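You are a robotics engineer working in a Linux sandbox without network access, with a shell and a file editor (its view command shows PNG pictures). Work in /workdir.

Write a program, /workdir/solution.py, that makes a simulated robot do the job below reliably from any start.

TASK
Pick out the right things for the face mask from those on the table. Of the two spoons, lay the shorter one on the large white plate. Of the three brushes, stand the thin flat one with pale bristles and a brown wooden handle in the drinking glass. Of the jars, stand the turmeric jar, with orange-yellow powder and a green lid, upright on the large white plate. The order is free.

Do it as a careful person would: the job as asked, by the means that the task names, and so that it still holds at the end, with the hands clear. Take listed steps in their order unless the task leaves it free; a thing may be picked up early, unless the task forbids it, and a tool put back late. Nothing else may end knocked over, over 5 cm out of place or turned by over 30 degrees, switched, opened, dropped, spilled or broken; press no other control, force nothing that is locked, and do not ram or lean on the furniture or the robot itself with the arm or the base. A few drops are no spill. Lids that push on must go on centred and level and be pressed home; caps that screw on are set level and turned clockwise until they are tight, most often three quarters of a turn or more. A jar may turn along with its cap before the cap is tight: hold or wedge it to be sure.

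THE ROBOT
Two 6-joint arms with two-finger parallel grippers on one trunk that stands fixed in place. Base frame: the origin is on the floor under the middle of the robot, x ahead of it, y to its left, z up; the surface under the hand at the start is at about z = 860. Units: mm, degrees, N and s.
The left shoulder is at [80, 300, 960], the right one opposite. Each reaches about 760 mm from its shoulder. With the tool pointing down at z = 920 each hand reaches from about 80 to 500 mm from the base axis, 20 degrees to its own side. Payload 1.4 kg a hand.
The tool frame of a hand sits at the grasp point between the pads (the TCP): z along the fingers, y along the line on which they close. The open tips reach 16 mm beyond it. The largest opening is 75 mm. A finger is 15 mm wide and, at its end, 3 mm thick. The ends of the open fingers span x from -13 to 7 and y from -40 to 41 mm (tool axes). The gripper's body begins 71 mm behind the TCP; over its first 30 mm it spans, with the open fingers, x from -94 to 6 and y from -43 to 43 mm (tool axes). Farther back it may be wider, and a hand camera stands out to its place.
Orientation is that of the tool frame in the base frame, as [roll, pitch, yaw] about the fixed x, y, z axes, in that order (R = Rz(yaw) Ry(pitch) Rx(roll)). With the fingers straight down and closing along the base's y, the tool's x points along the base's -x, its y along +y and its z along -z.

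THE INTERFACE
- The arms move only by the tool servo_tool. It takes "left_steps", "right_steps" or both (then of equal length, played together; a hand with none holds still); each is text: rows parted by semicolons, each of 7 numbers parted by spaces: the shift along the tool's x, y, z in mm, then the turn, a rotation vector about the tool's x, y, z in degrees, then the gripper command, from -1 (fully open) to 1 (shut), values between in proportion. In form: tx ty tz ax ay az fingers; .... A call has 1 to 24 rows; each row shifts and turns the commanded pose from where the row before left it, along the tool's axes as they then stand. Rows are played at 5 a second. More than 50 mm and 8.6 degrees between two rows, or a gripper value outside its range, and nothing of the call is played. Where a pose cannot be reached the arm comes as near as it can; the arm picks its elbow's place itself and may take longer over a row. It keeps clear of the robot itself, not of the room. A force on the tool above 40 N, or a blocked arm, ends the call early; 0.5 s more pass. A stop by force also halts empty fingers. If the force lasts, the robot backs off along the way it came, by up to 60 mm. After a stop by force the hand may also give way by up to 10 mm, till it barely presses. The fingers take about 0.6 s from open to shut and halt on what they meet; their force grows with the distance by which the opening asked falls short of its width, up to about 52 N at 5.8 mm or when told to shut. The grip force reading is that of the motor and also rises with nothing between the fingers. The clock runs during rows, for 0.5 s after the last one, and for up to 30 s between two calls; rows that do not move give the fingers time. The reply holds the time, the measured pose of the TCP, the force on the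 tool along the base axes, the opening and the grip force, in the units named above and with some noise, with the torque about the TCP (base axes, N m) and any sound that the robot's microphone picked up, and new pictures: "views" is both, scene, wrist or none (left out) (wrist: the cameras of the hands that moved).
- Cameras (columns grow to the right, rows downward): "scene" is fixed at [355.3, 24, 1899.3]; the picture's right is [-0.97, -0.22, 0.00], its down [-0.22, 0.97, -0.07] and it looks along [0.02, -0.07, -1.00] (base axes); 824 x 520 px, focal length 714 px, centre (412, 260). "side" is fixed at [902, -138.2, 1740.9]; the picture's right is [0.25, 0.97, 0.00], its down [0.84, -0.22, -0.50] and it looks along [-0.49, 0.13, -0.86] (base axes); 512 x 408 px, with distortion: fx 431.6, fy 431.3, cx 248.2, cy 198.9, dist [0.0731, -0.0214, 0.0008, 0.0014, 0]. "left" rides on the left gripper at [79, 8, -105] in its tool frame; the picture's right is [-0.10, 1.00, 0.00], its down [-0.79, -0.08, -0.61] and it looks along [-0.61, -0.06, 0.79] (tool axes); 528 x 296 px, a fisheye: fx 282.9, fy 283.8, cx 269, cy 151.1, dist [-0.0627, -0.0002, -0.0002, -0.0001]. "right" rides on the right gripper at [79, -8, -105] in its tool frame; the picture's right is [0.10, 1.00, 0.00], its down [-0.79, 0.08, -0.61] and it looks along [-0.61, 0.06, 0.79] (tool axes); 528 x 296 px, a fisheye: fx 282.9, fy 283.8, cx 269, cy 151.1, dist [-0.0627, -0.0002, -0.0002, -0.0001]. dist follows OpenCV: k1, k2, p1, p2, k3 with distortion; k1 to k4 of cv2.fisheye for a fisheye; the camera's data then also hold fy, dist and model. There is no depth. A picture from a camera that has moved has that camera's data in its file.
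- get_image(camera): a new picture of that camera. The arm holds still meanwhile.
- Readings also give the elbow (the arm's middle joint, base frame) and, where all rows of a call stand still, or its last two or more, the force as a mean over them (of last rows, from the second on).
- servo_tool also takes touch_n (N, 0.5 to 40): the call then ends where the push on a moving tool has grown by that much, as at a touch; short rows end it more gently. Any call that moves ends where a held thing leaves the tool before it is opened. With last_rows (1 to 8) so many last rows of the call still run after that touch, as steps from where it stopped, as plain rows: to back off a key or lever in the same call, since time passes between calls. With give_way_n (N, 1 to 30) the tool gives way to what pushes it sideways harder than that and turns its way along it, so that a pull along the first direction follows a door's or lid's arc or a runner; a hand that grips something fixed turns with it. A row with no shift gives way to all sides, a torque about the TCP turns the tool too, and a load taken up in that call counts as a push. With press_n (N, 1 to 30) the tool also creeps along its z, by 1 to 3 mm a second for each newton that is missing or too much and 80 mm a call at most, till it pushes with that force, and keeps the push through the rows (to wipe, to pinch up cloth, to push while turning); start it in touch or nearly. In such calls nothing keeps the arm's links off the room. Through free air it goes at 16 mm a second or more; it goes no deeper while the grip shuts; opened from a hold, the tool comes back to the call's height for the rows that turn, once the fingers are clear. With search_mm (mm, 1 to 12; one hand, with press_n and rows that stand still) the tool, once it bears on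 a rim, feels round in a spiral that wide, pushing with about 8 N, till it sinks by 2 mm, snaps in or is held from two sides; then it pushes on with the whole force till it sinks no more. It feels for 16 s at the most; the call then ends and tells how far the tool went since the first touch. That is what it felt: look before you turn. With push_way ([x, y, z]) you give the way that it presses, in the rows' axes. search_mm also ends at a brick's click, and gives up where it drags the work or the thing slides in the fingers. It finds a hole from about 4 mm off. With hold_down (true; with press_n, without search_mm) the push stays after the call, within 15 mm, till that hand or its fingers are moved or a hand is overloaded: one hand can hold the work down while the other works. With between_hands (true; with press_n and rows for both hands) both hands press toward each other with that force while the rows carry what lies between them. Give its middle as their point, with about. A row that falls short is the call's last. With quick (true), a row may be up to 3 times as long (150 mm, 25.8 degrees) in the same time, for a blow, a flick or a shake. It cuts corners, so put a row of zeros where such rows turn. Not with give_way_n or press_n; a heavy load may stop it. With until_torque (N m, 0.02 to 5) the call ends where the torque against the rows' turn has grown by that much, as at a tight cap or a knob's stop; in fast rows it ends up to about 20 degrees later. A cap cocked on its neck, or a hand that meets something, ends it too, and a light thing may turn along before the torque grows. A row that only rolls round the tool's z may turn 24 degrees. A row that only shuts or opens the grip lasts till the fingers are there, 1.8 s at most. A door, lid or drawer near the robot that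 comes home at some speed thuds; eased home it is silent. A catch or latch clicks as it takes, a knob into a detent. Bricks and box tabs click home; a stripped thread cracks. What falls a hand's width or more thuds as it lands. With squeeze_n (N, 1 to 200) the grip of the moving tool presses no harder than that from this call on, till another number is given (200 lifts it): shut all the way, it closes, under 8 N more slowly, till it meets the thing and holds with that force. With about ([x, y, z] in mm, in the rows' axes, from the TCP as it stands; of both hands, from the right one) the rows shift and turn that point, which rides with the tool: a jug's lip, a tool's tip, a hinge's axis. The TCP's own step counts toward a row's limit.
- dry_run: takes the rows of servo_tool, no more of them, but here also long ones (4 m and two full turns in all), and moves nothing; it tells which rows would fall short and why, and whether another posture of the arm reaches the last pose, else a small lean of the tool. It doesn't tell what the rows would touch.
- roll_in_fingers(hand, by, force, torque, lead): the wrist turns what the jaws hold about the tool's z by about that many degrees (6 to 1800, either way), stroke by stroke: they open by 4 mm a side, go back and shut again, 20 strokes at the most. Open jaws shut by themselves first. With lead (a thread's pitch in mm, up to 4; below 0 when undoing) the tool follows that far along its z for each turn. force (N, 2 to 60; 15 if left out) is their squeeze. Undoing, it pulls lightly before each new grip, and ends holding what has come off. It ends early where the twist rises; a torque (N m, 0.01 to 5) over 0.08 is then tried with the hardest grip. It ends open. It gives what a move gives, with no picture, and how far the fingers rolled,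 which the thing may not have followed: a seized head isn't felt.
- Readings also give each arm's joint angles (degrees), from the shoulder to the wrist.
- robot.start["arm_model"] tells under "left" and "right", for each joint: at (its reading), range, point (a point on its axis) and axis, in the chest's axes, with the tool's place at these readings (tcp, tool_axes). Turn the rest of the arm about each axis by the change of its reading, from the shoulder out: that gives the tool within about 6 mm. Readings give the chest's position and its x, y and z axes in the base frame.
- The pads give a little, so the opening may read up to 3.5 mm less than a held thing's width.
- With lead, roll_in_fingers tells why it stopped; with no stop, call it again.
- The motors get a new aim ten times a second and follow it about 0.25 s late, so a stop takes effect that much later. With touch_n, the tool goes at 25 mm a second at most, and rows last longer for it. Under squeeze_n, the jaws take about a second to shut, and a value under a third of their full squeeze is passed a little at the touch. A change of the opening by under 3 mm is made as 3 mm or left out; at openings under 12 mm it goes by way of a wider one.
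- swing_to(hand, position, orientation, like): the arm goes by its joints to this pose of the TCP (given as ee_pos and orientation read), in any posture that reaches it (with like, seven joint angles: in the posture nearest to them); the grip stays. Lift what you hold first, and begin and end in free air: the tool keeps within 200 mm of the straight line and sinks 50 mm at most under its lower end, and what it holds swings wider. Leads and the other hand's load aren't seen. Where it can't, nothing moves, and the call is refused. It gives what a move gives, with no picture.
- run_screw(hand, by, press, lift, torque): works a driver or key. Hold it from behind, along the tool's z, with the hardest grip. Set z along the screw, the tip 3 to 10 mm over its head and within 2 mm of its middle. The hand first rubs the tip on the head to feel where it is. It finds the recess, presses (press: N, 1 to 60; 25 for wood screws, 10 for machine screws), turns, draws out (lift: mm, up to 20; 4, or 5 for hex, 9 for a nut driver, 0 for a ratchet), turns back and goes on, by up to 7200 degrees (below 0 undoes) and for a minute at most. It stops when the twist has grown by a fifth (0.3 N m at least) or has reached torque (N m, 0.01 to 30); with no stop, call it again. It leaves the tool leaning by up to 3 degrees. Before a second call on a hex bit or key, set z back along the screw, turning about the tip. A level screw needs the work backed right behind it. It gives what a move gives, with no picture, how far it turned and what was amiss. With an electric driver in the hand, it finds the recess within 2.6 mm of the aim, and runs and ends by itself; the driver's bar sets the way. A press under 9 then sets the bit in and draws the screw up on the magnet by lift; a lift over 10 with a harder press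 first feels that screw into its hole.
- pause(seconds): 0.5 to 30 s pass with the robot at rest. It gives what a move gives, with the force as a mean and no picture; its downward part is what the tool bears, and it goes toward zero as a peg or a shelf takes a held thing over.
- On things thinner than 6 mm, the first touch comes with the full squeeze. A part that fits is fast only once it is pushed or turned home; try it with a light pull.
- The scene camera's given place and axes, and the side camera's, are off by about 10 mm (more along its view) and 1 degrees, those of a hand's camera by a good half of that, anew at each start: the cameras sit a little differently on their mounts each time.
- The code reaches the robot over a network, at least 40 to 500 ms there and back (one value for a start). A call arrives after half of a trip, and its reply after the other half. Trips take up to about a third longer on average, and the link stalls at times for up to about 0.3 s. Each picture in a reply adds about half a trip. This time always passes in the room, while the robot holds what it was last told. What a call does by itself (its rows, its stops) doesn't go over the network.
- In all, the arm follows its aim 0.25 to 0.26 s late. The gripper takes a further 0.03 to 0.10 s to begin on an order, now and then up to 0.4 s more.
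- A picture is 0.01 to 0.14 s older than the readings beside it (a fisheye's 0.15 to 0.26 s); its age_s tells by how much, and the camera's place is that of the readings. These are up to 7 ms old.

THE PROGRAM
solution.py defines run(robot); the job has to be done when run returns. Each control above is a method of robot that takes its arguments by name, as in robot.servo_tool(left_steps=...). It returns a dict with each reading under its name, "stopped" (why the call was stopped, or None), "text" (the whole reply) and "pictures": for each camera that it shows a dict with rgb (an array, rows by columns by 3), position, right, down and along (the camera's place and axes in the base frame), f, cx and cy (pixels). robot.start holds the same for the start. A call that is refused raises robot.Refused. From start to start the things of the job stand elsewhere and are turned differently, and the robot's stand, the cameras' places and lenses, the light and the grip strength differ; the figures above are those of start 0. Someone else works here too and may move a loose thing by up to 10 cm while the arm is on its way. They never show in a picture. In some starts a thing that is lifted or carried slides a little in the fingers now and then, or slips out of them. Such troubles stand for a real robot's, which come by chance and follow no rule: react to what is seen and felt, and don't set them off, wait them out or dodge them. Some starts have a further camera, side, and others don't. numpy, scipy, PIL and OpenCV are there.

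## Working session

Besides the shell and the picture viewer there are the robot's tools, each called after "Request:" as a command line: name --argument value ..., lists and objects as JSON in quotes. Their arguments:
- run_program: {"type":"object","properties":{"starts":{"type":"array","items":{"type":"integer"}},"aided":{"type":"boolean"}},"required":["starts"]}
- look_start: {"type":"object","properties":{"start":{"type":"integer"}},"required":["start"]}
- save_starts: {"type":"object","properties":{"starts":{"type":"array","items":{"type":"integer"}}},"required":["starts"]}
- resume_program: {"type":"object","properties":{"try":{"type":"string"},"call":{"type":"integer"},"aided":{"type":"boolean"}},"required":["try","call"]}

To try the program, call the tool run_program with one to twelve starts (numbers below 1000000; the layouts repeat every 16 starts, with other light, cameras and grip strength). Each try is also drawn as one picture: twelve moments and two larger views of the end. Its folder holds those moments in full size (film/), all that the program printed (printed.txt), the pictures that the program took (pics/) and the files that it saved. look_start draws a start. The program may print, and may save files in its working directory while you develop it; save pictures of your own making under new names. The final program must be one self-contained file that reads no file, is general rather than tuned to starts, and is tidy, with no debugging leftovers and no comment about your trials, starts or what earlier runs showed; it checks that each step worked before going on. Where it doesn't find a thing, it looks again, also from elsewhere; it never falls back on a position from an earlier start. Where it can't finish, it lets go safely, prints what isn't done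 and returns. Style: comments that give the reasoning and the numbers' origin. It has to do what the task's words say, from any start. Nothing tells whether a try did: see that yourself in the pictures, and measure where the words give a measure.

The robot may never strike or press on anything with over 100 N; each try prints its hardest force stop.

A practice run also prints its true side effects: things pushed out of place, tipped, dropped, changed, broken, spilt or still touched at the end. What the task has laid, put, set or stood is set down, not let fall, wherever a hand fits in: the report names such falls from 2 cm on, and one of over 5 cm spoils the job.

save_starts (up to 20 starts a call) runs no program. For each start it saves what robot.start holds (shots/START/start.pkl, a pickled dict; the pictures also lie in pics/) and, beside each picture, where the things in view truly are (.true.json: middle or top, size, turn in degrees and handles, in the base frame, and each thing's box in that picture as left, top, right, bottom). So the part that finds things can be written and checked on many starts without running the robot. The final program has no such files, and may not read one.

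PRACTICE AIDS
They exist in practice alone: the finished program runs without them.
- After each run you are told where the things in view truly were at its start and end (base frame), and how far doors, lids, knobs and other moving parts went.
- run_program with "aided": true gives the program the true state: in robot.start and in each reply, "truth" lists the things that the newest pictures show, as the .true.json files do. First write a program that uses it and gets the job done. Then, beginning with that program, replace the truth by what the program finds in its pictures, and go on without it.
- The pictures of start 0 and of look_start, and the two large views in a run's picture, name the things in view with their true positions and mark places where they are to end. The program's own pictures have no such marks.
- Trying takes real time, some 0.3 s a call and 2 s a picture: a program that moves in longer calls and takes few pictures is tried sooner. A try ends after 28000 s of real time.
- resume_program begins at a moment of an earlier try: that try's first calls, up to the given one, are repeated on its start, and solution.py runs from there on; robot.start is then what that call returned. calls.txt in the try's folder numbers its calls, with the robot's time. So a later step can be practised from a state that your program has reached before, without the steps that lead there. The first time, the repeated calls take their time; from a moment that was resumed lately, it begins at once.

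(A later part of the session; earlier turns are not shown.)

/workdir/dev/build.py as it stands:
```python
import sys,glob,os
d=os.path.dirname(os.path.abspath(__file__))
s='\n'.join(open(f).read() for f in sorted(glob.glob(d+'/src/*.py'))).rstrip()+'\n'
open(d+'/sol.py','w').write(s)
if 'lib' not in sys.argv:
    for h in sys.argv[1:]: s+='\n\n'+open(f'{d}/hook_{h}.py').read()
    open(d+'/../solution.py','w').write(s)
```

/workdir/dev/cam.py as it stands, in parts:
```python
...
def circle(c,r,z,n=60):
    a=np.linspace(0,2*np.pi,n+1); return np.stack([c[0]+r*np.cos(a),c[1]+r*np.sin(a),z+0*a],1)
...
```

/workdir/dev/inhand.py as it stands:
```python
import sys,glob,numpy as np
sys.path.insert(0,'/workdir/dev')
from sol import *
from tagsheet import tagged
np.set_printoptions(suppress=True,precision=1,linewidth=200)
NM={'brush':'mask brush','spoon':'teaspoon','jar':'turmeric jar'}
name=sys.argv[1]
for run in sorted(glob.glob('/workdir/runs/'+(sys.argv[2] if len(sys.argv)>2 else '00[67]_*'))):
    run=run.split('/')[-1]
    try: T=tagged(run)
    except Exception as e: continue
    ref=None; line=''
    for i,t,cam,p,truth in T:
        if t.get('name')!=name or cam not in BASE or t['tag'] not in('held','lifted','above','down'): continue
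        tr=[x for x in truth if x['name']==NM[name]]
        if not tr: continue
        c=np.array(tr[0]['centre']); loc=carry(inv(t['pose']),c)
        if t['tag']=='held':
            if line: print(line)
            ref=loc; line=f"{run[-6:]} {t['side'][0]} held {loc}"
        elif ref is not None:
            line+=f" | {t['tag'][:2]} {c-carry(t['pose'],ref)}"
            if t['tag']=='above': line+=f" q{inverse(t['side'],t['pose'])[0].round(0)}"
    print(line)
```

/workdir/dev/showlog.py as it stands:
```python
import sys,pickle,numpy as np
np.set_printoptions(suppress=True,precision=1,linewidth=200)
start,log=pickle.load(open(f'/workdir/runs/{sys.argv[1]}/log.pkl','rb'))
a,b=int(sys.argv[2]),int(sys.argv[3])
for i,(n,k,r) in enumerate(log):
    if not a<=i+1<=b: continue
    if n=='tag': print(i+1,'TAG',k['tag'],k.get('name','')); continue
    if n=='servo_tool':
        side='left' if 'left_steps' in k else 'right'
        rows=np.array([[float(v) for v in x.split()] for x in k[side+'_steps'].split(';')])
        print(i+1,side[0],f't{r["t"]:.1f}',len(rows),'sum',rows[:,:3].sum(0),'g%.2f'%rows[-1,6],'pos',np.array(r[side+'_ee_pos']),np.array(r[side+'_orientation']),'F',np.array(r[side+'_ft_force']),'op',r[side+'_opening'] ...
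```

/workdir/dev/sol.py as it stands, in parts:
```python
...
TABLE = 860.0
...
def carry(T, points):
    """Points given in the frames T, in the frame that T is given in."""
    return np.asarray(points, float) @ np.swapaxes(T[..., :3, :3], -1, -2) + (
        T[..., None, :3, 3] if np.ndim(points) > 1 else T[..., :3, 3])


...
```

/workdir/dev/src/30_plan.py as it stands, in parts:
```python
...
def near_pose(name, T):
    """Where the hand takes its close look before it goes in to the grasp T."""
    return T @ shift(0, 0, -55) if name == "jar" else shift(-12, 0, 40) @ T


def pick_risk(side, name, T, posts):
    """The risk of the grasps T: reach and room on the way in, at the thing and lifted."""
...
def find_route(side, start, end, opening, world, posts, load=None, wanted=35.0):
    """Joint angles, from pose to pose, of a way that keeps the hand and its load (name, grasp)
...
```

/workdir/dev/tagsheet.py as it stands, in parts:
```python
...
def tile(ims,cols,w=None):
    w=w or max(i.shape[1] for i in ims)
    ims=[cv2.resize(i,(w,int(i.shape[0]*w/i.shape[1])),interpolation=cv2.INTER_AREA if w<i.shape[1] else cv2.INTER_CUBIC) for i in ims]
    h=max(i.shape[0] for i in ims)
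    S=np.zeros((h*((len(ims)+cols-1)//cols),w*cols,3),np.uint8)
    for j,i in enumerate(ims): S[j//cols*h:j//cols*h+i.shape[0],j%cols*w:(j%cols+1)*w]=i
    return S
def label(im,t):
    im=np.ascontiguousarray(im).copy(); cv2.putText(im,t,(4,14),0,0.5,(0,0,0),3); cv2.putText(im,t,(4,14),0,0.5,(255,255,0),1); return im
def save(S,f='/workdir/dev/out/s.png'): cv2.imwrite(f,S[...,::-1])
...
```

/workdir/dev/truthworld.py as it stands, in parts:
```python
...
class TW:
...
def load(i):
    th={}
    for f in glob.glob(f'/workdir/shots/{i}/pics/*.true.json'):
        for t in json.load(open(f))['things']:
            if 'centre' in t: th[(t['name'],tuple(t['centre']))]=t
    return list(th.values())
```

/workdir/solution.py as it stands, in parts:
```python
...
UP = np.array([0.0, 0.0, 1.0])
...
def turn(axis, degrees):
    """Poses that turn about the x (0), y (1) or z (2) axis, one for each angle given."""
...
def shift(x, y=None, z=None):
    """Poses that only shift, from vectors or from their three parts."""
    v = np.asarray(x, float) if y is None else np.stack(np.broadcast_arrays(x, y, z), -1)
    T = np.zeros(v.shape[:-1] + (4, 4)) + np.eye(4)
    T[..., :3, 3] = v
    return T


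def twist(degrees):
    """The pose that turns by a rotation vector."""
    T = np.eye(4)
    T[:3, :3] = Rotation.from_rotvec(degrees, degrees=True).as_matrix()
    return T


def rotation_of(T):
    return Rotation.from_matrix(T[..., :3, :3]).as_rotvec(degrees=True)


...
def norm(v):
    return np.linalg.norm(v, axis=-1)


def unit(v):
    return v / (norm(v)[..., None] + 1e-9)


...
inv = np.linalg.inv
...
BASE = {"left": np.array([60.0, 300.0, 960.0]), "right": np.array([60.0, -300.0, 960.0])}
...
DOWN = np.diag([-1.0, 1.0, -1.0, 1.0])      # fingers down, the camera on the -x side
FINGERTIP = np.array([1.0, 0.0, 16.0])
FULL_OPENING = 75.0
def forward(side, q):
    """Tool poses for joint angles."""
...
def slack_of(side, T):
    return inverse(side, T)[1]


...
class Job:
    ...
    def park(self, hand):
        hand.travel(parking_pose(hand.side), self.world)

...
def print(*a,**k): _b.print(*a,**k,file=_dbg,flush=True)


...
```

View /workdir/dev/out/s.png

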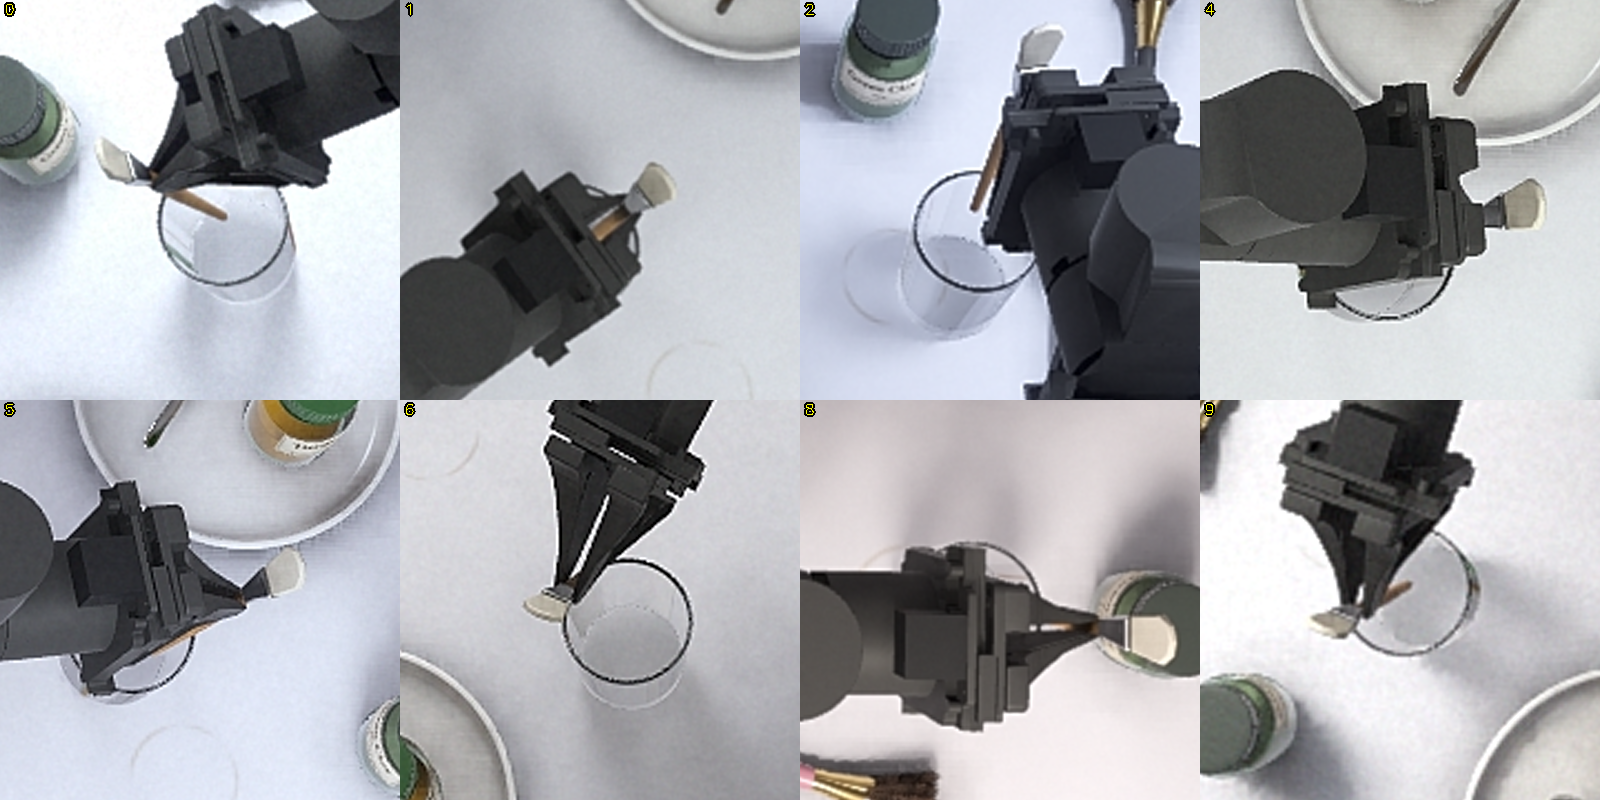

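```bash
cd /workdir
cat > dev/src/40_hand.py <<'E'
# ------------------------------------------------------------------------------- the hands
class Dropped(Setback):
    """What the hand held has left the fingers."""


class Hand:
    """One arm. `aim` is the commanded pose, `pose` the one that the motors read."""

    def __init__(self, robot, side):
        self.robot, self.side = robot, side
        self.read(robot.start)
        self.aim = self.pose.copy()
        self.asked = self.opening
        self.squeeze = 200.0
        self.load = None        # (name, grasp) of what it holds
        self.mount = np.eye(4)  # how its camera sits otherwise than given

    def read(self, reply):
        self.pose = shift(reply[self.side + "_ee_pos"])
        self.pose[:3, :3] = Rotation.from_euler(
            "xyz", reply[self.side + "_orientation"], degrees=True).as_matrix()
        self.opening = reply[self.side + "_opening"]

    def play(self, poses):
        """Command the poses one after the other, a row each."""
        poses = list(poses)
        while poses:
            rows, lead = [], (self.aim - self.pose)[:3, 3]
            grip = np.clip(1 - 2 * self.asked / FULL_OPENING, -1, 1)
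            while poses and len(rows) < 24:
                step = inv(self.aim) @ poses[0]
                move, rotation = step[:3, 3], rotation_of(step)
                parts = max(1.0, norm(move) / 45, norm(rotation) / 8)   # a row's limits
                if parts == 1:
                    poses.pop(0)
                row = np.round([*move / parts, *rotation / parts, grip], 3)
                rows.append(" ".join(f"{v:.3f}" for v in row))
                self.aim = self.aim @ shift(row[:3]) @ twist(row[3:6])
            reply = self.robot.servo_tool(**{self.side + "_steps": "; ".join(rows)},
                                          squeeze_n=self.squeeze)
            self.read(reply)
            # A stop puts the command on the reading, and a row that falls short moves it too.
            if reply["stopped"]:
                self.aim = self.pose.copy()
                raise (Dropped if "left the tool" in reply["stopped"] else Setback)(reply["stopped"])
            if any("out of reach" in key for key in reply):
                self.aim = shift(lead) @ self.pose
        if self.load and not self.holds(self.load[0]):
            raise Dropped(f"the {self.load[0]} has slipped out")

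    def holds(self, name):
        """Anything from the thing's thinnest part, less the pads' give, to its widest."""
        low, high = {"spoon": (0.7, 33.0), "brush": (1.5, 24.0), "jar": (42.0, 67.0)}[name]
        return low < self.opening < high

    def within_reach(self, T):
        for _ in range(20):
            if slack_of(self.side, T) > -3:
                break
            T = shift(2 * unit((BASE[self.side] - T[:3, 3]) * [1, 1, 0])) @ T
        return T

    def along(self, poses, step):
        """Play a finely divided way at up to `step` mm and 7 degrees a row, easing in and out
        so that the soft joints do not swing."""
        moves = inv(poses[:-1]) @ poses[1:]
        length = np.concatenate([[0], np.cumsum(np.maximum(
            norm(moves[:, :3, 3]) / step, norm(rotation_of(moves)) / 7))])
        speed = np.arange(1, 4 + int(length[-1]))
        speed = np.minimum(np.minimum(speed, speed[::-1]), 2.5)
        chosen = np.searchsorted(length, np.cumsum(speed) / speed.sum() * length[-1] - 1e-6)
        self.play(poses[chosen])

    def line(self, T, step=20.0):
        """Command a straight move."""
        T, share = self.within_reach(T), np.linspace(0, 1, 200)[:, None]
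        poses = shift(self.aim[:3, 3] + share * (T - self.aim)[:3, 3])
        poses[:, :3, :3] = self.aim[:3, :3] @ Rotation.from_rotvec(
            share * rotation_of(inv(self.aim) @ T), degrees=True).as_matrix()
        self.along(poses, step)

    def move(self, T, tolerance=2.5, step=20.0):
        """Bring the reading to T, through free air. The soft joints come to rest some mm off
        their aim, so the aim is led by what is still missing: upward, where a load pulls it
        down, by more than in other directions, where a lag may mean a touch."""
        T = self.within_reach(T)
        for attempt in range(4):
            missing = (T - self.pose)[:3, 3]
            if norm(missing) < tolerance and (attempt or norm(rotation_of(inv(T) @ self.pose)) < 3):
                break
            # After a long move friction lags the other way, so the old lead counts by half.
            lead = (self.aim - self.pose)[:3, 3] * (0.5 if norm(missing) > 15 else 1)
            self.line(shift(np.clip(lead, [-15, -15, -10], [15, 15, 28])) @ T, step)

    def route(self, T, world, wanted=35.0):
        """Aims along a way to T that is clear of the things on the table."""
        posts = world.posts(but=self.load[0] if self.load else None)
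        lead = shift(0, 0, np.clip((self.aim - self.pose)[2, 3], 0, 12))
        knots = find_route(self.side, self.within_reach(self.pose), self.within_reach(T),
                           max(self.opening, self.asked), world, posts, self.load, wanted)
        share = np.linspace(0, 1, 200)[:, None]
        poses = lead @ forward(self.side, np.concatenate(
            [a + share * (b - a) for a, b in zip(knots, knots[1:])]))
        # The way starts at the reading: fade the aim's lead over into it.
        fade = np.clip(1 - np.arange(len(poses)) / 100, 0, 1)[:, None]
        poses[:, :3, 3] += fade * (self.aim - poses[0])[:3, 3]
        poses[:, :3, :3] = poses[:, :3, :3] @ Rotation.from_rotvec(
            fade * rotation_of(inv(poses[0]) @ self.aim), degrees=True).as_matrix()
        return poses

    def travel(self, T, world, wanted=35.0):
        self.along(self.route(T, world, wanted), 24.0 if self.load else 36.0)

    def grip(self, opening, rows=4):
        self.asked = opening
        self.play([self.aim] * rows)

    def touch_down(self, T, early, late):
        """Go down toward T until the reading stalls, which is looked for from `early` mm above
        T to `late` mm below it. The force reading is mostly friction, but the arm yields about
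        2 mm a newton, so a stall of 7 mm is both plain to see and gentle. Tells whether it
        met something."""
        if self.pose[2, 3] > T[2, 3] + early + 4:
            lead = np.clip((self.aim - self.pose)[:3, 3], [-6, -6, 0], [6, 6, 20]) / 2
            self.line(shift(lead + early * UP) @ T, step=10)
        heights = [self.pose[2, 3]]
        while heights[-1] > T[2, 3] - late and len(heights) < (early + late) / 3.5 + 9:
            drift = np.clip((T - self.pose)[:3, 3] * [0.6, 0.6, 0], -2.5, 2.5)
            step = shift(self.aim[:3, 3] + drift - 3.5 * UP - T[:3, 3]) @ T
            self.play([self.within_reach(step)] * 2)
            heights.append(self.pose[2, 3])
            # While the aim is not yet well below the reading, it only takes up friction.
            if (len(heights) > 3 and heights[-3] - heights[-1] < 1.8
                    and self.aim[2, 3] < heights[-1] - 9):
                return True
        return False

    def ease(self, height=0.0):
        """Take the push off what the tool touches, so that the soft joints don't spring."""
        self.line(shift(0, 0, height) @ self.pose)
E
cat > dev/hook_spoontest.py <<'E'
# ---- development hook: try grips on the spoon
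def _do(self):
    self.survey()
    for hand in self.hands.values():
        hand.line(shift(-20, 0, 90) @ hand.aim); self.park(hand)
    def tr(): 
        self.robot.get_image(camera=hand.side); t=REC.truth['teaspoon']; return t
    for at,sq,lean in [(3,200,25),(3,12,25),(-25,200,25),(-25,12,25),(15,200,25),(15,12,25),(46,200,25),(46,12,25),(-8,200,0),(-8,12,0),(30,200,25),(46,25,0)]:
        self.survey(); T=self.world.things['spoon']
        best=None
        for side in BASE:
            for yaw in (0,180):
                G=shift(at,0,0)@turn(2,yaw)@shift(5*np.tan(np.radians(lean)),0,0)@turn(1,-lean)@DOWN@shift(-FINGERTIP)
                c=pick_risk(side,'spoon',(T@G)[None],self.world.posts(but='spoon'))[0]
                if best is None or c<best[0]: best=(c,side,G,yaw)
        c,side,G,yaw=best; hand=self.hands[side]
        if c>1: print('skip',at,lean); continue
        hand.asked=50; hand.squeeze=200
        hand.travel(near_pose('spoon',T@G),self.world,wanted=20); hand.move(near_pose('spoon',T@G))
        t0=tr(); T=TW(list(REC.truth.values())).things['spoon']
        ok=hand.touch_down(T@G,10,20); hand.ease(-3); hand.squeeze=sq
        try:
            hand.grip(0,8); o1=hand.opening; t1=tr(); down=hand.pose.copy()
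            hand.move(shift(0,0,25)@hand.pose,5,10); o2=hand.opening; t2=tr()
            for k in range(3):
                hand.line(shift(-30,0,0)@hand.aim,24); hand.line(shift(30,0,0)@hand.aim,24)
            o3=hand.opening; t3=tr()
            hand.touch_down(down,8,10); hand.ease()
            print('at',at,'sq',sq,'lean',lean,yaw,ok,'open',o1,o2,o3,'tilt',t0['tilt'],t1['tilt'],t2['tilt'],t3['tilt'],'z',t1['centre'][2],t2['centre'][2],t3['centre'][2])
        except Setback as e: print('at',at,'sq',sq,'lean',lean,'SETBACK',str(e)[:70])
        hand.grip(45,6); hand.line(shift(0,0,50)@hand.aim)
Job.do=_do
E
sed -i 's/GRIP_AT = {"spoon": 3.0, "brush": 17.0}/GRIP_AT = {"spoon": 3.0, "brush": 10.0}/' dev/src/30_plan.py
python3 dev/build.py log truth spoontest && python3 -c "import ast;ast.parse(open('solution.py').read())"
```

```text
(no output)
```

Request:
run_program --starts '[6,8]' --aided true

```text
start 6: the program ran to its end; ended at 523 s after 420 calls; force stops 0; side effects: none; picture: runs/008_start6/film.png
truly, at the start (base frame, mm): mask brush middle [383.0, -338.0, 864.0], turned -15.0 degrees; tumbler middle [427.0, -116.0, 906.0], turned -166.0 degrees; turmeric jar middle [386.0, -248.0, 906.0], turned -7.0 degrees; plate middle [612.0, -13.0, 871.0], turned 6.0 degrees; teaspoon middle [449.0, 163.0, 867.0], turned -13.0 degrees; makeup brush middle [520.0, -400.0, 876.0], turned 0.0 degrees; lid middle [386.0, -248.0, 949.0], turned -7.0 degrees; green clay jar middle [700.0, -250.0, 906.0], turned -90.0 degrees; lid middle [700.0, -250.0, 949.0], turned -90.0 degrees; small glass bowl middle [640.0, 250.0, 884.0], turned -90.0 degrees; tea strainer middle [630.0, 450.0, 884.0], turned 75.0 degrees; makeup brush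 middle [740.0, -430.0, 876.0], turned 0.0 degrees; spoon middle [740.0, -30.0, 869.0], turned -90.0 degrees; cucumber half middle [850.0, -244.0, 879.0], turned -90.0 degrees; kitchen scale middle [680.0, -610.0, 869.0], turned -94.0 degrees; sponge middle [630.0, 620.0, 876.0]
truly, at the end (base frame, mm): mask brush middle [383.0, -338.0, 864.0], turned -15.0 degrees; tumbler middle [427.0, -116.0, 906.0], turned -166.0 degrees; turmeric jar middle [386.0, -248.0, 906.0], turned -7.0 degrees; plate middle [612.0, -13.0, 871.0], turned 6.0 degrees; teaspoon middle [460.0, 136.0, 867.0], turned 2.0 degrees; small glass bowl middle [640.0, 250.0, 884.0], turned -90.0 degrees; lid middle [386.0, -248.0, 949.0], turned -7.0 degrees; spoon middle [740.0, -30.0, 869.0], turned -90.0 degrees; large glass bowl middle [800.0, 285.0, 895.0], turned -90.0 degrees; makeup brush middle [520.0, -400.0, 876.0], turned 0.0 degrees; tea strainer middle [630.0, 450.0, 884.0], turned 75.0 degrees; green clay jar middle [700.0, -250.0, 906.0], turned -90.0 degrees; lid middle [700.0, -250.0, 949.0], turned -90.0 degrees

start 8: the program ran to its end; ended at 689 s after 438 calls; force stops 0; side effects: none; picture: runs/008_start8/film.png
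truly, at the start (base frame, mm): mask brush middle [511.0, -111.0, 864.0], turned 79.0 degrees; tumbler middle [684.0, -123.0, 906.0], turned 75.0 degrees; turmeric jar middle [482.0, 54.0, 906.0], turned 152.0 degrees; plate middle [676.0, 151.0, 871.0], turned -9.0 degrees; teaspoon middle [455.0, 251.0, 867.0], turned 93.0 degrees; makeup brush middle [620.0, -250.0, 876.0], turned 0.0 degrees; lid middle [482.0, 54.0, 949.0], turned 152.0 degrees; small glass bowl middle [740.0, 400.0, 884.0], turned -90.0 degrees; kitchen scale tare button middle [690.0, -509.0, 879.0], slid to -0.0 (shut 0.0, open 2.0); kitchen scale middle [780.0, -460.0, 869.0], turned -94.0 degrees; green clay jar middle [800.0, -100.0, 906.0], turned -90.0 degrees
truly, at the end (base frame, mm): mask brush middle [511.0, -111.0, 864.0], turned 79.0 degrees; tumbler middle [684.0, -123.0, 906.0], turned 75.0 degrees; turmeric jar middle [482.0, 54.0, 906.0], turned 152.0 degrees; plate middle [676.0, 151.0, 871.0], turned -9.0 degrees; teaspoon middle [481.0, 253.0, 867.0], turned 74.0 degrees; lid middle [482.0, 54.0, 949.0], turned 152.0 degrees; small glass bowl middle [740.0, 400.0, 884.0], turned -90.0 degrees; spoon middle [840.0, 120.0, 869.0], turned -90.0 degrees; large glass bowl middle [900.0, 435.0, 895.0], turned -90.0 degrees
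truly, parts that move: kitchen scale tare button slides from 0 (shut) to 2 (open) mm: -0 at the start, -0 to -0 on the way, -0 at the end
```

```bash
cd /workdir && cat runs/008_start6/dbg.txt runs/008_start8/dbg.txt
```

```text
at 3 sq 200 lean 25 0 True open 4.7 4.7 4.7 tilt 0 12 13 12 z 867.0 893.0 900.0
at 3 sq 12 lean 25 0 True open 5.0 5.0 5.0 tilt 18 18 18 18 z 867.0 893.0 901.0
at -25 sq 200 lean 25 0 True open 6.1 6.1 5.9 tilt 18 14 14 14 z 867.0 893.0 898.0
at -25 sq 12 lean 25 0 True open 6.1 6.1 6.1 tilt 18 14 15 14 z 867.0 892.0 899.0
at 15 sq 200 lean 25 0 True open 5.0 5.0 5.0 tilt 18 19 19 18 z 867.0 892.0 902.0
at 15 sq 12 lean 25 0 True open 5.9 5.9 5.9 tilt 18 18 18 17 z 867.0 893.0 902.0
at 46 sq 200 lean 25 0 True open 26.5 26.5 26.5 tilt 18 19 19 19 z 867.0 894.0 904.0
at 46 sq 12 lean 25 0 True open 27.2 27.2 27.2 tilt 18 19 19 19 z 867.0 893.0 903.0
at -8 sq 200 lean 0 0 True open 5.0 5.0 5.0 tilt 18 18 18 18 z 867.0 889.0 894.0
at -8 sq 12 lean 0 0 True open 5.9 5.9 5.9 tilt 0 0 1 0 z 867.0 896.0 900.0
at 30 sq 200 lean 25 0 True open 24.8 24.8 24.8 tilt 0 1 2 1 z 867.0 892.0 903.0
skip 46 0
at 3 sq 200 lean 25 180 True open 4.8 4.8 4.8 tilt 0 14 13 14 z 867.0 893.0 901.0
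at 3 sq 12 lean 25 180 True open 5.3 5.3 5.3 tilt 18 5 6 5 z 867.0 893.0 901.0
at -25 sq 200 lean 25 180 True open 5.8 1.4 1.4 tilt 5 23 86 87 z 868.0 893.0 903.0
at -25 sq 12 lean 25 180 True open 6.5 6.5 6.5 tilt 13 9 8 9 z 867.0 894.0 903.0
at 15 sq 200 lean 25 180 True open 4.6 4.6 4.6 tilt 13 11 10 11 z 867.0 890.0 900.0
at 15 sq 12 lean 25 180 True open 5.3 5.3 5.3 tilt 13 13 12 13 z 867.0 896.0 902.0
at 46 sq 200 lean 25 0 True open 26.9 26.6 26.6 tilt 13 14 13 14 z 867.0 895.0 902.0
at 46 sq 12 lean 25 0 True open 27.4 27.4 27.4 tilt 13 13 12 13 z 867.0 893.0 901.0
at -8 sq 200 lean 0 0 True open 5.3 5.3 5.3 tilt 13 13 12 14 z 867.0 893.0 903.0
at -8 sq 12 lean 0 0 True open 6.0 6.0 6.0 tilt 5 4 5 4 z 867.0 895.0 902.0
at 30 sq 200 lean 25 0 True open 4.3 4.3 4.3 tilt 5 14 12 14 z 869.0 896.0 904.0
at 46 sq 25 lean 0 180 True open 27.1 27.1 27.1 tilt 13 14 13 14 z 867.0 894.0 903.0
```

Request:
save_starts --starts '[16,17,18,19,20,21,22,23,24,25,26,27,28,29,30,31,32,33,34,35]'

```text
shots/16: start.pkl, pics/000_scene.true.json, pics/000_right.true.json, pics/000_left.true.json, pics/000_side.true.json
shots/17: start.pkl, pics/000_scene.true.json, pics/000_right.true.json, pics/000_left.true.json, pics/000_side.true.json
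shots/18: start.pkl, pics/000_scene.true.json, pics/000_right.true.json, pics/000_left.true.json, pics/000_side.true.json
shots/19: start.pkl, pics/000_scene.true.json, pics/000_right.true.json, pics/000_left.true.json, pics/000_side.true.json
shots/20: start.pkl, pics/000_scene.true.json, pics/000_right.true.json, pics/000_left.true.json, pics/000_side.true.json
shots/21: start.pkl, pics/000_scene.true.json, pics/000_right.true.json, pics/000_left.true.json, pics/000_side.true.json
shots/22: start.pkl, pics/000_scene.true.json, pics/000_right.true.json, pics/000_left.true.json, pics/000_side.true.json
shots/23: start.pkl, pics/000_scene.true.json, pics/000_right.true.json, pics/000_left.true.json, pics/000_side.true.json
shots/24: start.pkl, pics/000_scene.true.json, pics/000_right.true.json, pics/000_left.true.json, pics/000_side.true.json
shots/25: start.pkl, pics/000_scene.true.json, pics/000_right.true.json, pics/000_left.true.json, pics/000_side.true.json
shots/26: start.pkl, pics/000_scene.true.json, pics/000_right.true.json, pics/000_left.true.json, pics/000_side.true.json
shots/27: start.pkl, pics/000_scene.true.json, pics/000_right.true.json, pics/000_left.true.json, pics/000_side.true.json
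shots/28: start.pkl, pics/000_scene.true.json, pics/000_right.true.json, pics/000_left.true.json, pics/000_side.true.json
shots/29: start.pkl, pics/000_scene.true.json, pics/000_right.true.json, pics/000_left.true.json, pics/000_side.true.json
shots/30: start.pkl, pics/000_scene.true.json, pics/000_right.true.json, pics/000_left.true.json, pics/000_side.true.json
shots/31: start.pkl, pics/000_scene.true.json, pics/000_right.true.json, pics/000_left.true.json, pics/000_side.true.json
shots/32: start.pkl, pics/000_scene.true.json, pics/000_right.true.json, pics/000_left.true.json, pics/000_side.true.json
shots/33: start.pkl, pics/000_scene.true.json, pics/000_right.true.json, pics/000_left.true.json, pics/000_side.true.json
shots/34: start.pkl, pics/000_scene.true.json, pics/000_right.true.json, pics/000_left.true.json, pics/000_side.true.json
shots/35: start.pkl, pics/000_scene.true.json, pics/000_right.true.json, pics/000_left.true.json, pics/000_side.true.json
```

Request:
save_starts --starts '[36,37,38,39,40,41,42,43,44,45,46,47,48,49,50,51,52,53,54,55]'

```text
shots/36: start.pkl, pics/000_scene.true.json, pics/000_right.true.json, pics/000_left.true.json, pics/000_side.true.json
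shots/37: start.pkl, pics/000_scene.true.json, pics/000_right.true.json, pics/000_left.true.json, pics/000_side.true.json
shots/38: start.pkl, pics/000_scene.true.json, pics/000_right.true.json, pics/000_left.true.json, pics/000_side.true.json
shots/39: start.pkl, pics/000_scene.true.json, pics/000_right.true.json, pics/000_left.true.json, pics/000_side.true.json
shots/40: start.pkl, pics/000_scene.true.json, pics/000_right.true.json, pics/000_left.true.json, pics/000_side.true.json
shots/41: start.pkl, pics/000_scene.true.json, pics/000_right.true.json, pics/000_left.true.json, pics/000_side.true.json
shots/42: start.pkl, pics/000_scene.true.json, pics/000_right.true.json, pics/000_left.true.json, pics/000_side.true.json
shots/43: start.pkl, pics/000_scene.true.json, pics/000_right.true.json, pics/000_left.true.json, pics/000_side.true.json
shots/44: start.pkl, pics/000_scene.true.json, pics/000_right.true.json, pics/000_left.true.json, pics/000_side.true.json
shots/45: start.pkl, pics/000_scene.true.json, pics/000_right.true.json, pics/000_left.true.json, pics/000_side.true.json
shots/46: start.pkl, pics/000_scene.true.json, pics/000_right.true.json, pics/000_left.true.json, pics/000_side.true.json
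shots/47: start.pkl, pics/000_scene.true.json, pics/000_right.true.json, pics/000_left.true.json, pics/000_side.true.json
shots/48: start.pkl, pics/000_scene.true.json, pics/000_right.true.json, pics/000_left.true.json, pics/000_side.true.json
shots/49: start.pkl, pics/000_scene.true.json, pics/000_right.true.json, pics/000_left.true.json, pics/000_side.true.json
shots/50: start.pkl, pics/000_scene.true.json, pics/000_right.true.json, pics/000_left.true.json, pics/000_side.true.json
shots/51: start.pkl, pics/000_scene.true.json, pics/000_right.true.json, pics/000_left.true.json, pics/000_side.true.json
shots/52: start.pkl, pics/000_scene.true.json, pics/000_right.true.json, pics/000_left.true.json, pics/000_side.true.json
shots/53: start.pkl, pics/000_scene.true.json, pics/000_right.true.json, pics/000_left.true.json, pics/000_side.true.json
shots/54: start.pkl, pics/000_scene.true.json, pics/000_right.true.json, pics/000_left.true.json, pics/000_side.true.json
shots/55: start.pkl, pics/000_scene.true.json, pics/000_right.true.json, pics/000_left.true.json, pics/000_side.true.json
```

```bash
cd /workdir; cat dev/data.py dev/truthworld.py; df -h /workdir | tail -1; du -sh runs shots
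```

```text
import pickle, numpy as np
from cam import *; from kin import *
def views(run):
    st,pics,log=pickle.load(open(f'../runs/{run}/log.pkl','rb'))
    V=[]
    for side,p,R,r in log:
        if side in r.get('pictures',{}): V.append((side,r,Cam(r['pictures'][side])))
    T={t['name']:t for t in st['truth']}
    return st,pics,V,T
def rect(cam,c,yaw,z,w,h,k):
    a=np.radians(yaw); u=np.array([np.cos(a),np.sin(a),0]); v=np.array([np.sin(a),-np.cos(a),0])
    X,Y=np.meshgrid(np.arange(-w*k,w*k)/k,np.arange(-h*k,h*k)/k)
    P=np.array([c[0],c[1],z])+X[...,None]*u+Y[...,None]*v
    m=cam.project(P).astype(np.float32)
    return cv2.remap(cam.rgb[...,::-1],m[...,0],m[...,1],cv2.INTER_CUBIC)
import json,glob,pickle
from sol import *
NAMES={'mask brush':'brush','teaspoon':'spoon','turmeric jar':'jar','tumbler':'glass','plate':'plate'}
class TW:
    def __init__(s,truth):
        s.things={}; s.clutter=[]
        for t in truth:
            if t['name'] in NAMES: s.things[NAMES[t['name']]]=shift(*t['centre'][:2],t['foot_top_z'][0] if t['foot_top_z'][0]>862 else 860)@turn(2,t['yaw'])
            if t['name']=='small glass bowl': b=np.array(t['centre'][:2])
        s.edge=b[0]-350
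        s.clutter=np.array([[*(b+[60,-500]),0,31,956]]+[[*(b+[-120+k,-650]),0,r,860+2*r] for k,r in ((-80,6),(-60,6),(-40,7),(-20,7),(0,7),(20,8),(45,12),(70,16))]+[[*(b+[100,-280+k]),0,8,875] for k in range(-90,91,15)]+[[*b,0,50,909]])
    def posts(s,but=None): return np.concatenate([s.clutter]+[posts_of(n,T) for n,T in s.things.items() if n!=but])
    def on_plate(s,n): return n in s.things and norm((s.things[n]-s.things['plate'])[:2,3])<85
    def table_under(s,p): return p[...,0]-s.edge
    def room(s,p): return np.minimum(p[...,0]-s.edge, norm(p[...,:2]-s.things['plate'][:2,3])-111)
def load(i):
    th={}
    for f in glob.glob(f'/workdir/shots/{i}/pics/*.true.json'):
        for t in json.load(open(f))['things']:
            if 'centre' in t: th[(t['name'],tuple(t['centre']))]=t
    return list(th.values())
/dev/vda        252G  2.5G   79G   4% /
906M	runs
226M	shots
```

```bash
cd /workdir/dev && cat > src/20_vision.py <<'E'
# ---------------------------------------------------------------------------------- cameras
class Camera:
    """A picture with its lens. `pose` has the picture's right, down and along as its axes."""

    def __init__(self, picture):
        self.rgb = np.ascontiguousarray(picture["rgb"], np.uint8)
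        self.pose = shift(picture["position"])
        u, _, vt = np.linalg.svd(np.transpose([picture[k] for k in ("right", "down", "along")]))
        self.pose[:3, :3] = u @ vt
        self.focal = np.array([picture["f"], picture.get("fy", picture["f"])])
        self.centre = np.array([picture["cx"], picture["cy"]]) - 0.5
        self.fisheye = picture.get("model") == "fisheye"
        self.dist = np.array(picture.get("dist", np.zeros(5)), float)

    def project(self, points):
        """Pixels of points; those outside the lens's field come far outside the picture."""
        local, k = carry(inv(self.pose), points), self.dist
        across = np.hypot(local[..., 0], local[..., 1]) + 1e-9
        angle = np.arctan2(across, local[..., 2])
        if self.fisheye:
            seen = angle < 1.35
            xy = local[..., :2] * (np.polyval([*k[3::-1], 1], angle ** 2) * angle / across)[..., None]
        else:
            seen = angle < 0.95
            xy = local[..., :2] / np.maximum(local[..., 2:], 1)
            x, y, r2 = xy[..., 0], xy[..., 1], (xy ** 2).sum(-1)
            xy = xy * np.polyval([k[4], k[1], k[0], 1], r2)[..., None] + np.stack(
                [2 * k[2] * x * y + k[3] * (r2 + 2 * x * x),
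                 k[2] * (r2 + 2 * y * y) + 2 * k[3] * x * y], -1)
        return np.where(seen[..., None], xy * self.focal + self.centre, -1e4)


def sample(image, pixels, outside=0.0):
    """An image's values at pixels (column, row), interpolated."""
    flat = np.asarray(pixels, np.float32).reshape(-1, 2)
    padded = np.resize(flat, (-(-len(flat) // 1024), 1024, 2))      # remap wants a 2-D table
    values = cv2.remap(image, padded, None, cv2.INTER_LINEAR, borderValue=(outside,) * 4)
    return values.reshape(-1, *image.shape[2:])[:len(flat)].reshape(
        np.shape(pixels)[:-1] + image.shape[2:])


def disc(radius):
    return cv2.getStructuringElement(cv2.MORPH_ELLIPSE, (2 * int(round(radius)) + 1,) * 2)


def blur(image, sigma):
    return cv2.GaussianBlur(image, (0, 0), sigma)


def ramp(value, low, high):
    return np.clip((value - low) / (high - low), 0, 1)
E
python3 build.py lib; cat > vdata.py <<'E'
import pickle,glob,json,os,numpy as np
def shot(i):
    s=pickle.load(open(f'/workdir/shots/{i}/start.pkl','rb')); th={}
    for f in glob.glob(f'/workdir/shots/{i}/pics/*.true.json'):
        for t in json.load(open(f))['things']:
            if 'centre' in t: th[(t['name'],tuple(t['centre']))]=t
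    return s,list(th.values())
E
python3 - <<'E'
from sol import *; from vdata import *; from tagsheet import tile,label,save
ims=[]
for i in range(16,36):
    s,tr=shot(i); C=Camera(s['pictures']['scene'])
    x,y=np.meshgrid(np.arange(240,900,3.),np.arange(-600,600,3.),indexing='ij')
    im=sample(C.rgb,C.project(np.stack([x,y,0*x+865],-1)))[::-1,::-1]
    ims.append(label(im,f"{i} f{C.focal[0]:.0f} {C.pose[:3,3].round(0)}"))
save(tile(ims,4))
E
```

```text
(no output)
```

View /workdir/dev/out/s.png

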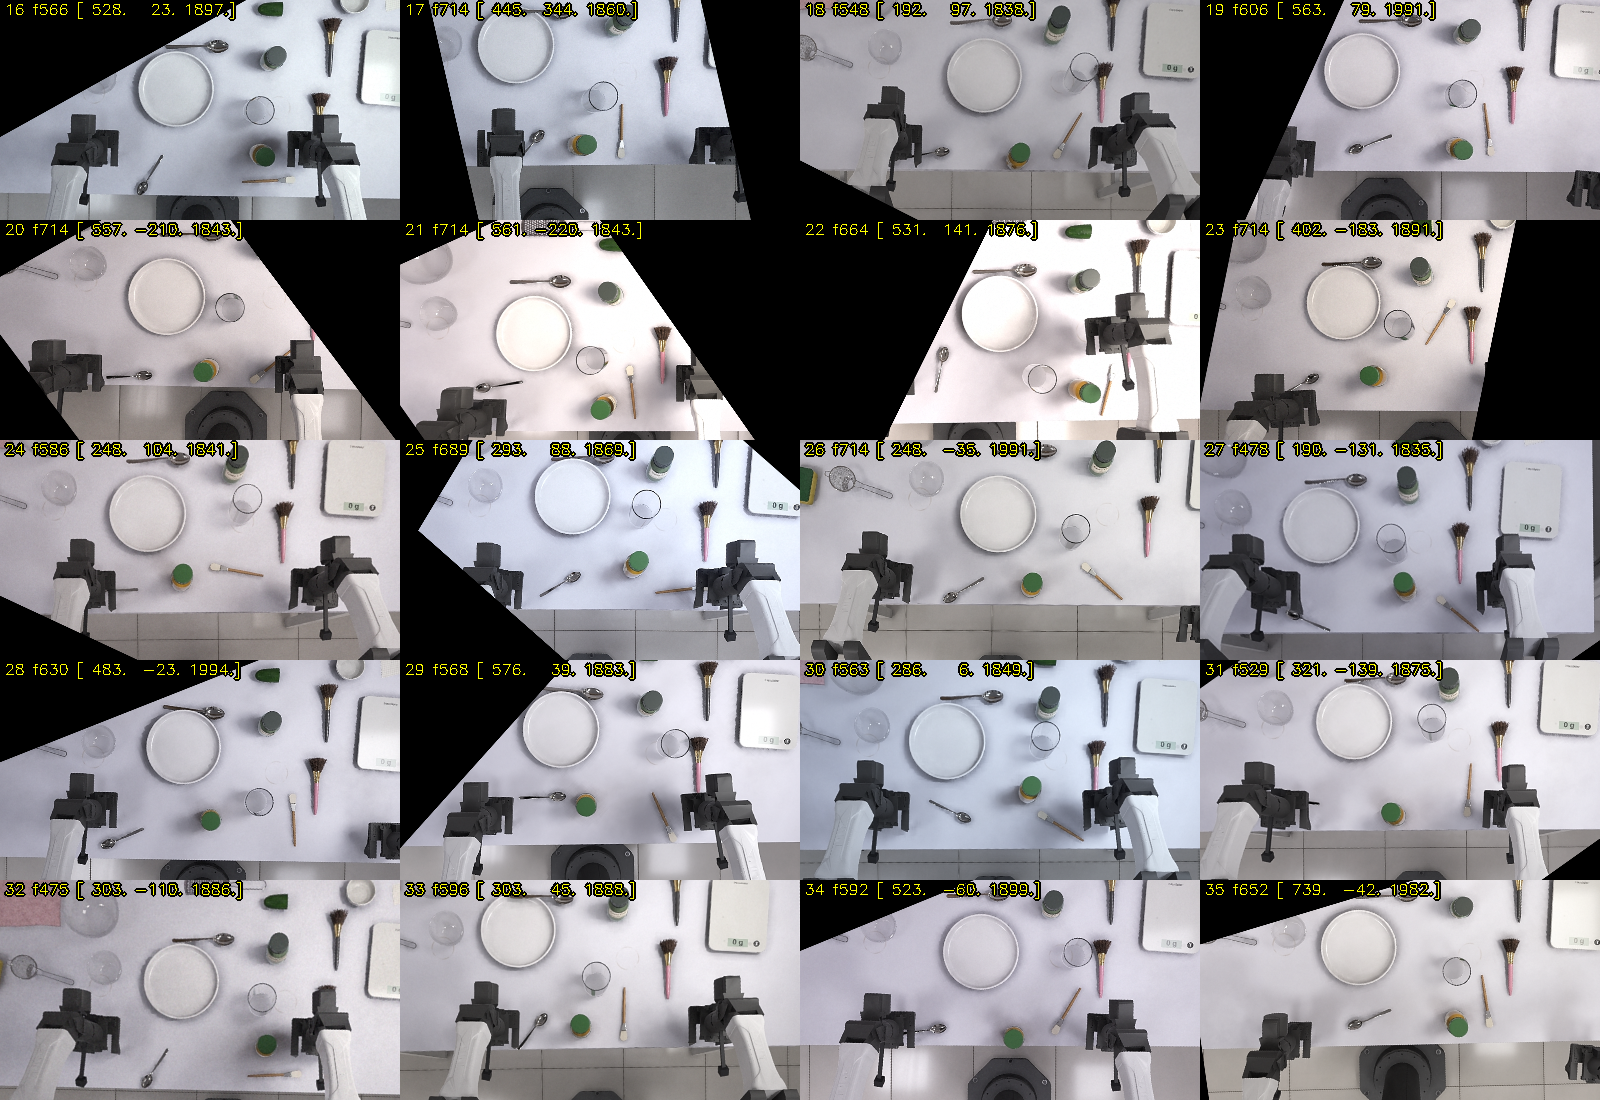

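```bash
cd /workdir/dev && cat >> src/20_vision.py <<'E'


class Map:
    """A picture laid out on a level plane just over the table, with what tells the things
    apart. Colours are taken relative to the bright ground round each point, which cancels the
    camera's exposure and colour cast, and soft shadows too."""

    def __init__(self, camera, low, high, step, height=TABLE + 5):
        self.camera, self.low, self.step, self.height = camera, np.array(low, float), step, height
        x, y = np.meshgrid(np.arange(low[0], high[0], step), np.arange(low[1], high[1], step))
        self.points = np.stack([x, y, 0 * x + height], -1)
        pixels = camera.project(self.points)
        shown = np.ones(camera.rgb.shape[:2], np.float32) if camera.shown is None else camera.shown
        self.valid = sample(shown, pixels) > 0.99
        self.rgb = sample(camera.rgb.astype(np.float32), pixels) * self.valid[..., None] + 1
        # Closing with a disc wider than a spoon's bowl leaves the ground; it is done coarsely.
        size = self.valid.shape[::-1]
        coarse = cv2.resize(self.rgb, None, fx=step / 4, fy=step / 4, interpolation=cv2.INTER_AREA)
        ground = blur(cv2.morphologyEx(cv2.medianBlur(coarse, 3), cv2.MORPH_CLOSE, disc(6)), 0.8)
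        self.ground = cv2.resize(ground, size, interpolation=cv2.INTER_LINEAR)
        ratio = self.rgb / self.ground
        self.dark = (1 - ratio.mean(-1)) * self.valid
        red, green, blue = np.moveaxis(ratio, -1, 0)
        self.warm = (red - blue) / (red + 0.1) * self.valid
        yellow = (green - blue) / np.maximum(red - blue, 0.01)
        self.wood = (ramp(self.warm, 0.06, 0.24) * ramp(yellow, 0.15, 0.35) * ramp(yellow, 0.95, 0.75)
                     * ramp(red, 0.25, 0.45)).astype(np.float32)

    def pixels(self, points):
        """Where points at any height show in the map."""
        eye = self.camera.pose[:3, 3]
        along = (self.height - eye[2]) / np.minimum(points[..., 2:] - eye[2], -1)
        return (eye[:2] + along * (points[..., :2] - eye[:2]) - self.low) / self.step
E
sed -i 's/        self.dist = np.array(picture.get("dist", np.zeros(5)), float)/&\n        self.shown = None/' src/20_vision.py
python3 build.py lib; python3 - <<'E'
from sol import *; from vdata import *; from tagsheet import tile,label,save
import time
ims=[]
for i in [16,17,18,21,22,26,27,29,30,32,33,34,35,37,38,41]:
    s,tr=shot(i); C=Camera(s['pictures']['scene'])
    t=time.time(); M=Map(C,(240,-620),(900,620),1.5); t=time.time()-t
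    row=[]
    for n in ('mask brush','teaspoon'):
        th=[x for x in tr if x['name']==n]
        T=shift(th[0]['centre'])@turn(2,th[0]['yaw']) if th else np.eye(4)
        x,y=np.meshgrid(np.arange(-125,125,1.25),np.arange(-50,50,1.25)); P=M.pixels(carry(T,np.stack([x,y,0*x],-1).reshape(-1,3)).reshape(*x.shape,3))
        a=np.clip(sample(M.rgb/M.ground,P)*230,0,255)
        b=np.clip(np.stack([sample(M.wood,P),sample(M.dark,P)*2,sample(M.warm,P)*6],-1)*255,0,255)
        row+=[a,b]
    ims.append(label(np.hstack(row).astype(np.uint8),str(i)))
print(t); save(tile(ims,2))
E
```

```text
0.035661935806274414
```

View /workdir/dev/out/s.png

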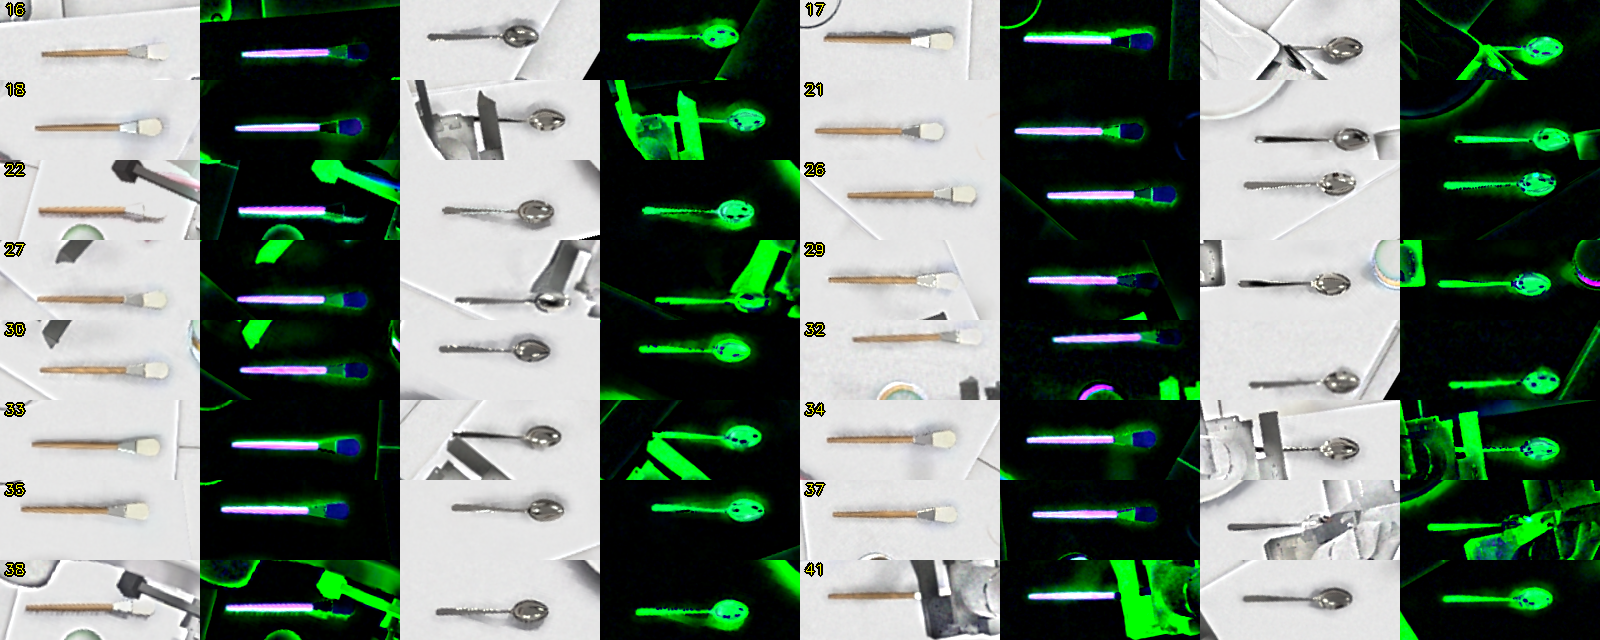

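```bash
cd /workdir/dev && python3 - <<'E'
from sol import *; from vdata import *; from tagsheet import tile,label,save
np.set_printoptions(suppress=True,precision=1,linewidth=200)
def pose(r,s):
    T=shift(r[s+'_ee_pos']); T[:3,:3]=Rotation.from_euler('xyz',r[s+'_orientation'],degrees=True).as_matrix(); return T
ims=[]
for side in BASE:
    tips=[];ms=[];mounts=[]
    for i in range(56):
        s,tr=shot(i); C=Camera(s['pictures'][side]); P=pose(s,side)
        mounts.append(np.r_[(inv(P)@C.pose)[:3,3],C.focal,C.centre])
        g=C.rgb.astype(np.float32).mean(-1); 
        pr=C.project(carry(P,[[6,-39,16],[6,39,16]]))
        tt=[]
        for u,v in pr.round().astype(int):
            w=g[v-30:v+45,u-35:u+35]; th=(np.percentile(w,90)+np.percentile(w,8))/2
            n,l=cv2.connectedComponents((w<th).astype(np.uint8)); k=np.bincount(l[-1][l[-1]>0]).argmax(); ys,xs=np.nonzero(l==k)
            tt.append([xs[ys<=ys.min()+1].mean()+u-35,ys.min()+v-30-0.5])
        tips.append(np.array(tt)-pr)
        if i in(0,17,22):
            im=cv2.resize(C.rgb,None,fx=1.5,fy=1.5,interpolation=cv2.INTER_CUBIC)
            off=(np.array(tt)-pr).mean(0)
            F=np.array([(6,0,16),(-3,0,16),(6,3,16),(7,7,-2),(8,25,-45),(8,25,-65),(8,0,-65),(-50,0,-65),(-13,0,-5)],float)
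            for sg in(1,-1):
                for p in C.project(carry(P,(F+[0,37.5,0])*[1,sg,1]))+off: cv2.circle(im,tuple(((p+.5)*1.5).astype(int)),2,(255,0,0),-1)
            ims.append(im)
    tips=np.array(tips).reshape(-1,4); print(side,'med',np.median(tips,0),'mad',1.48*np.median(abs(tips-np.median(tips,0)),0),'sep',np.percentile(tips[:,2]-tips[:,0],[5,25,50,75,95]),'dv',np.percentile(tips[:,3]-tips[:,1],[5,25,50,75,95]))
    print(np.mean(mounts,0),np.std(mounts,0))
save(tile([ims[k] for k in (0,3,1,4,2,5)],2))
E
```

```text
left med [-1.1  1.   1.9 -0.9] mad [8.7 6.5 7.2 5.5] sep [-7.3 -3.1  4.   8.9 16. ] dv [-2.6 -1.3 -0.3  0.6  9.8]
[  79.3    7.8 -105.1  282.9  283.8  268.5  150.6] [0.7 0.7 0.2 0.  0.  0.  0. ]
right med [0.5 2.7 0.2 2.6] mad [9.  6.8 7.5 6.9] sep [-10.7  -3.6   0.7   6.7  11.7] dv [-2.4 -1.4 -0.5  0.5  3.2]
[  79.2   -7.7 -104.9  282.9  283.8  268.5  150.6] [1.1 0.9 0.3 0.  0.  0.  0. ]
```

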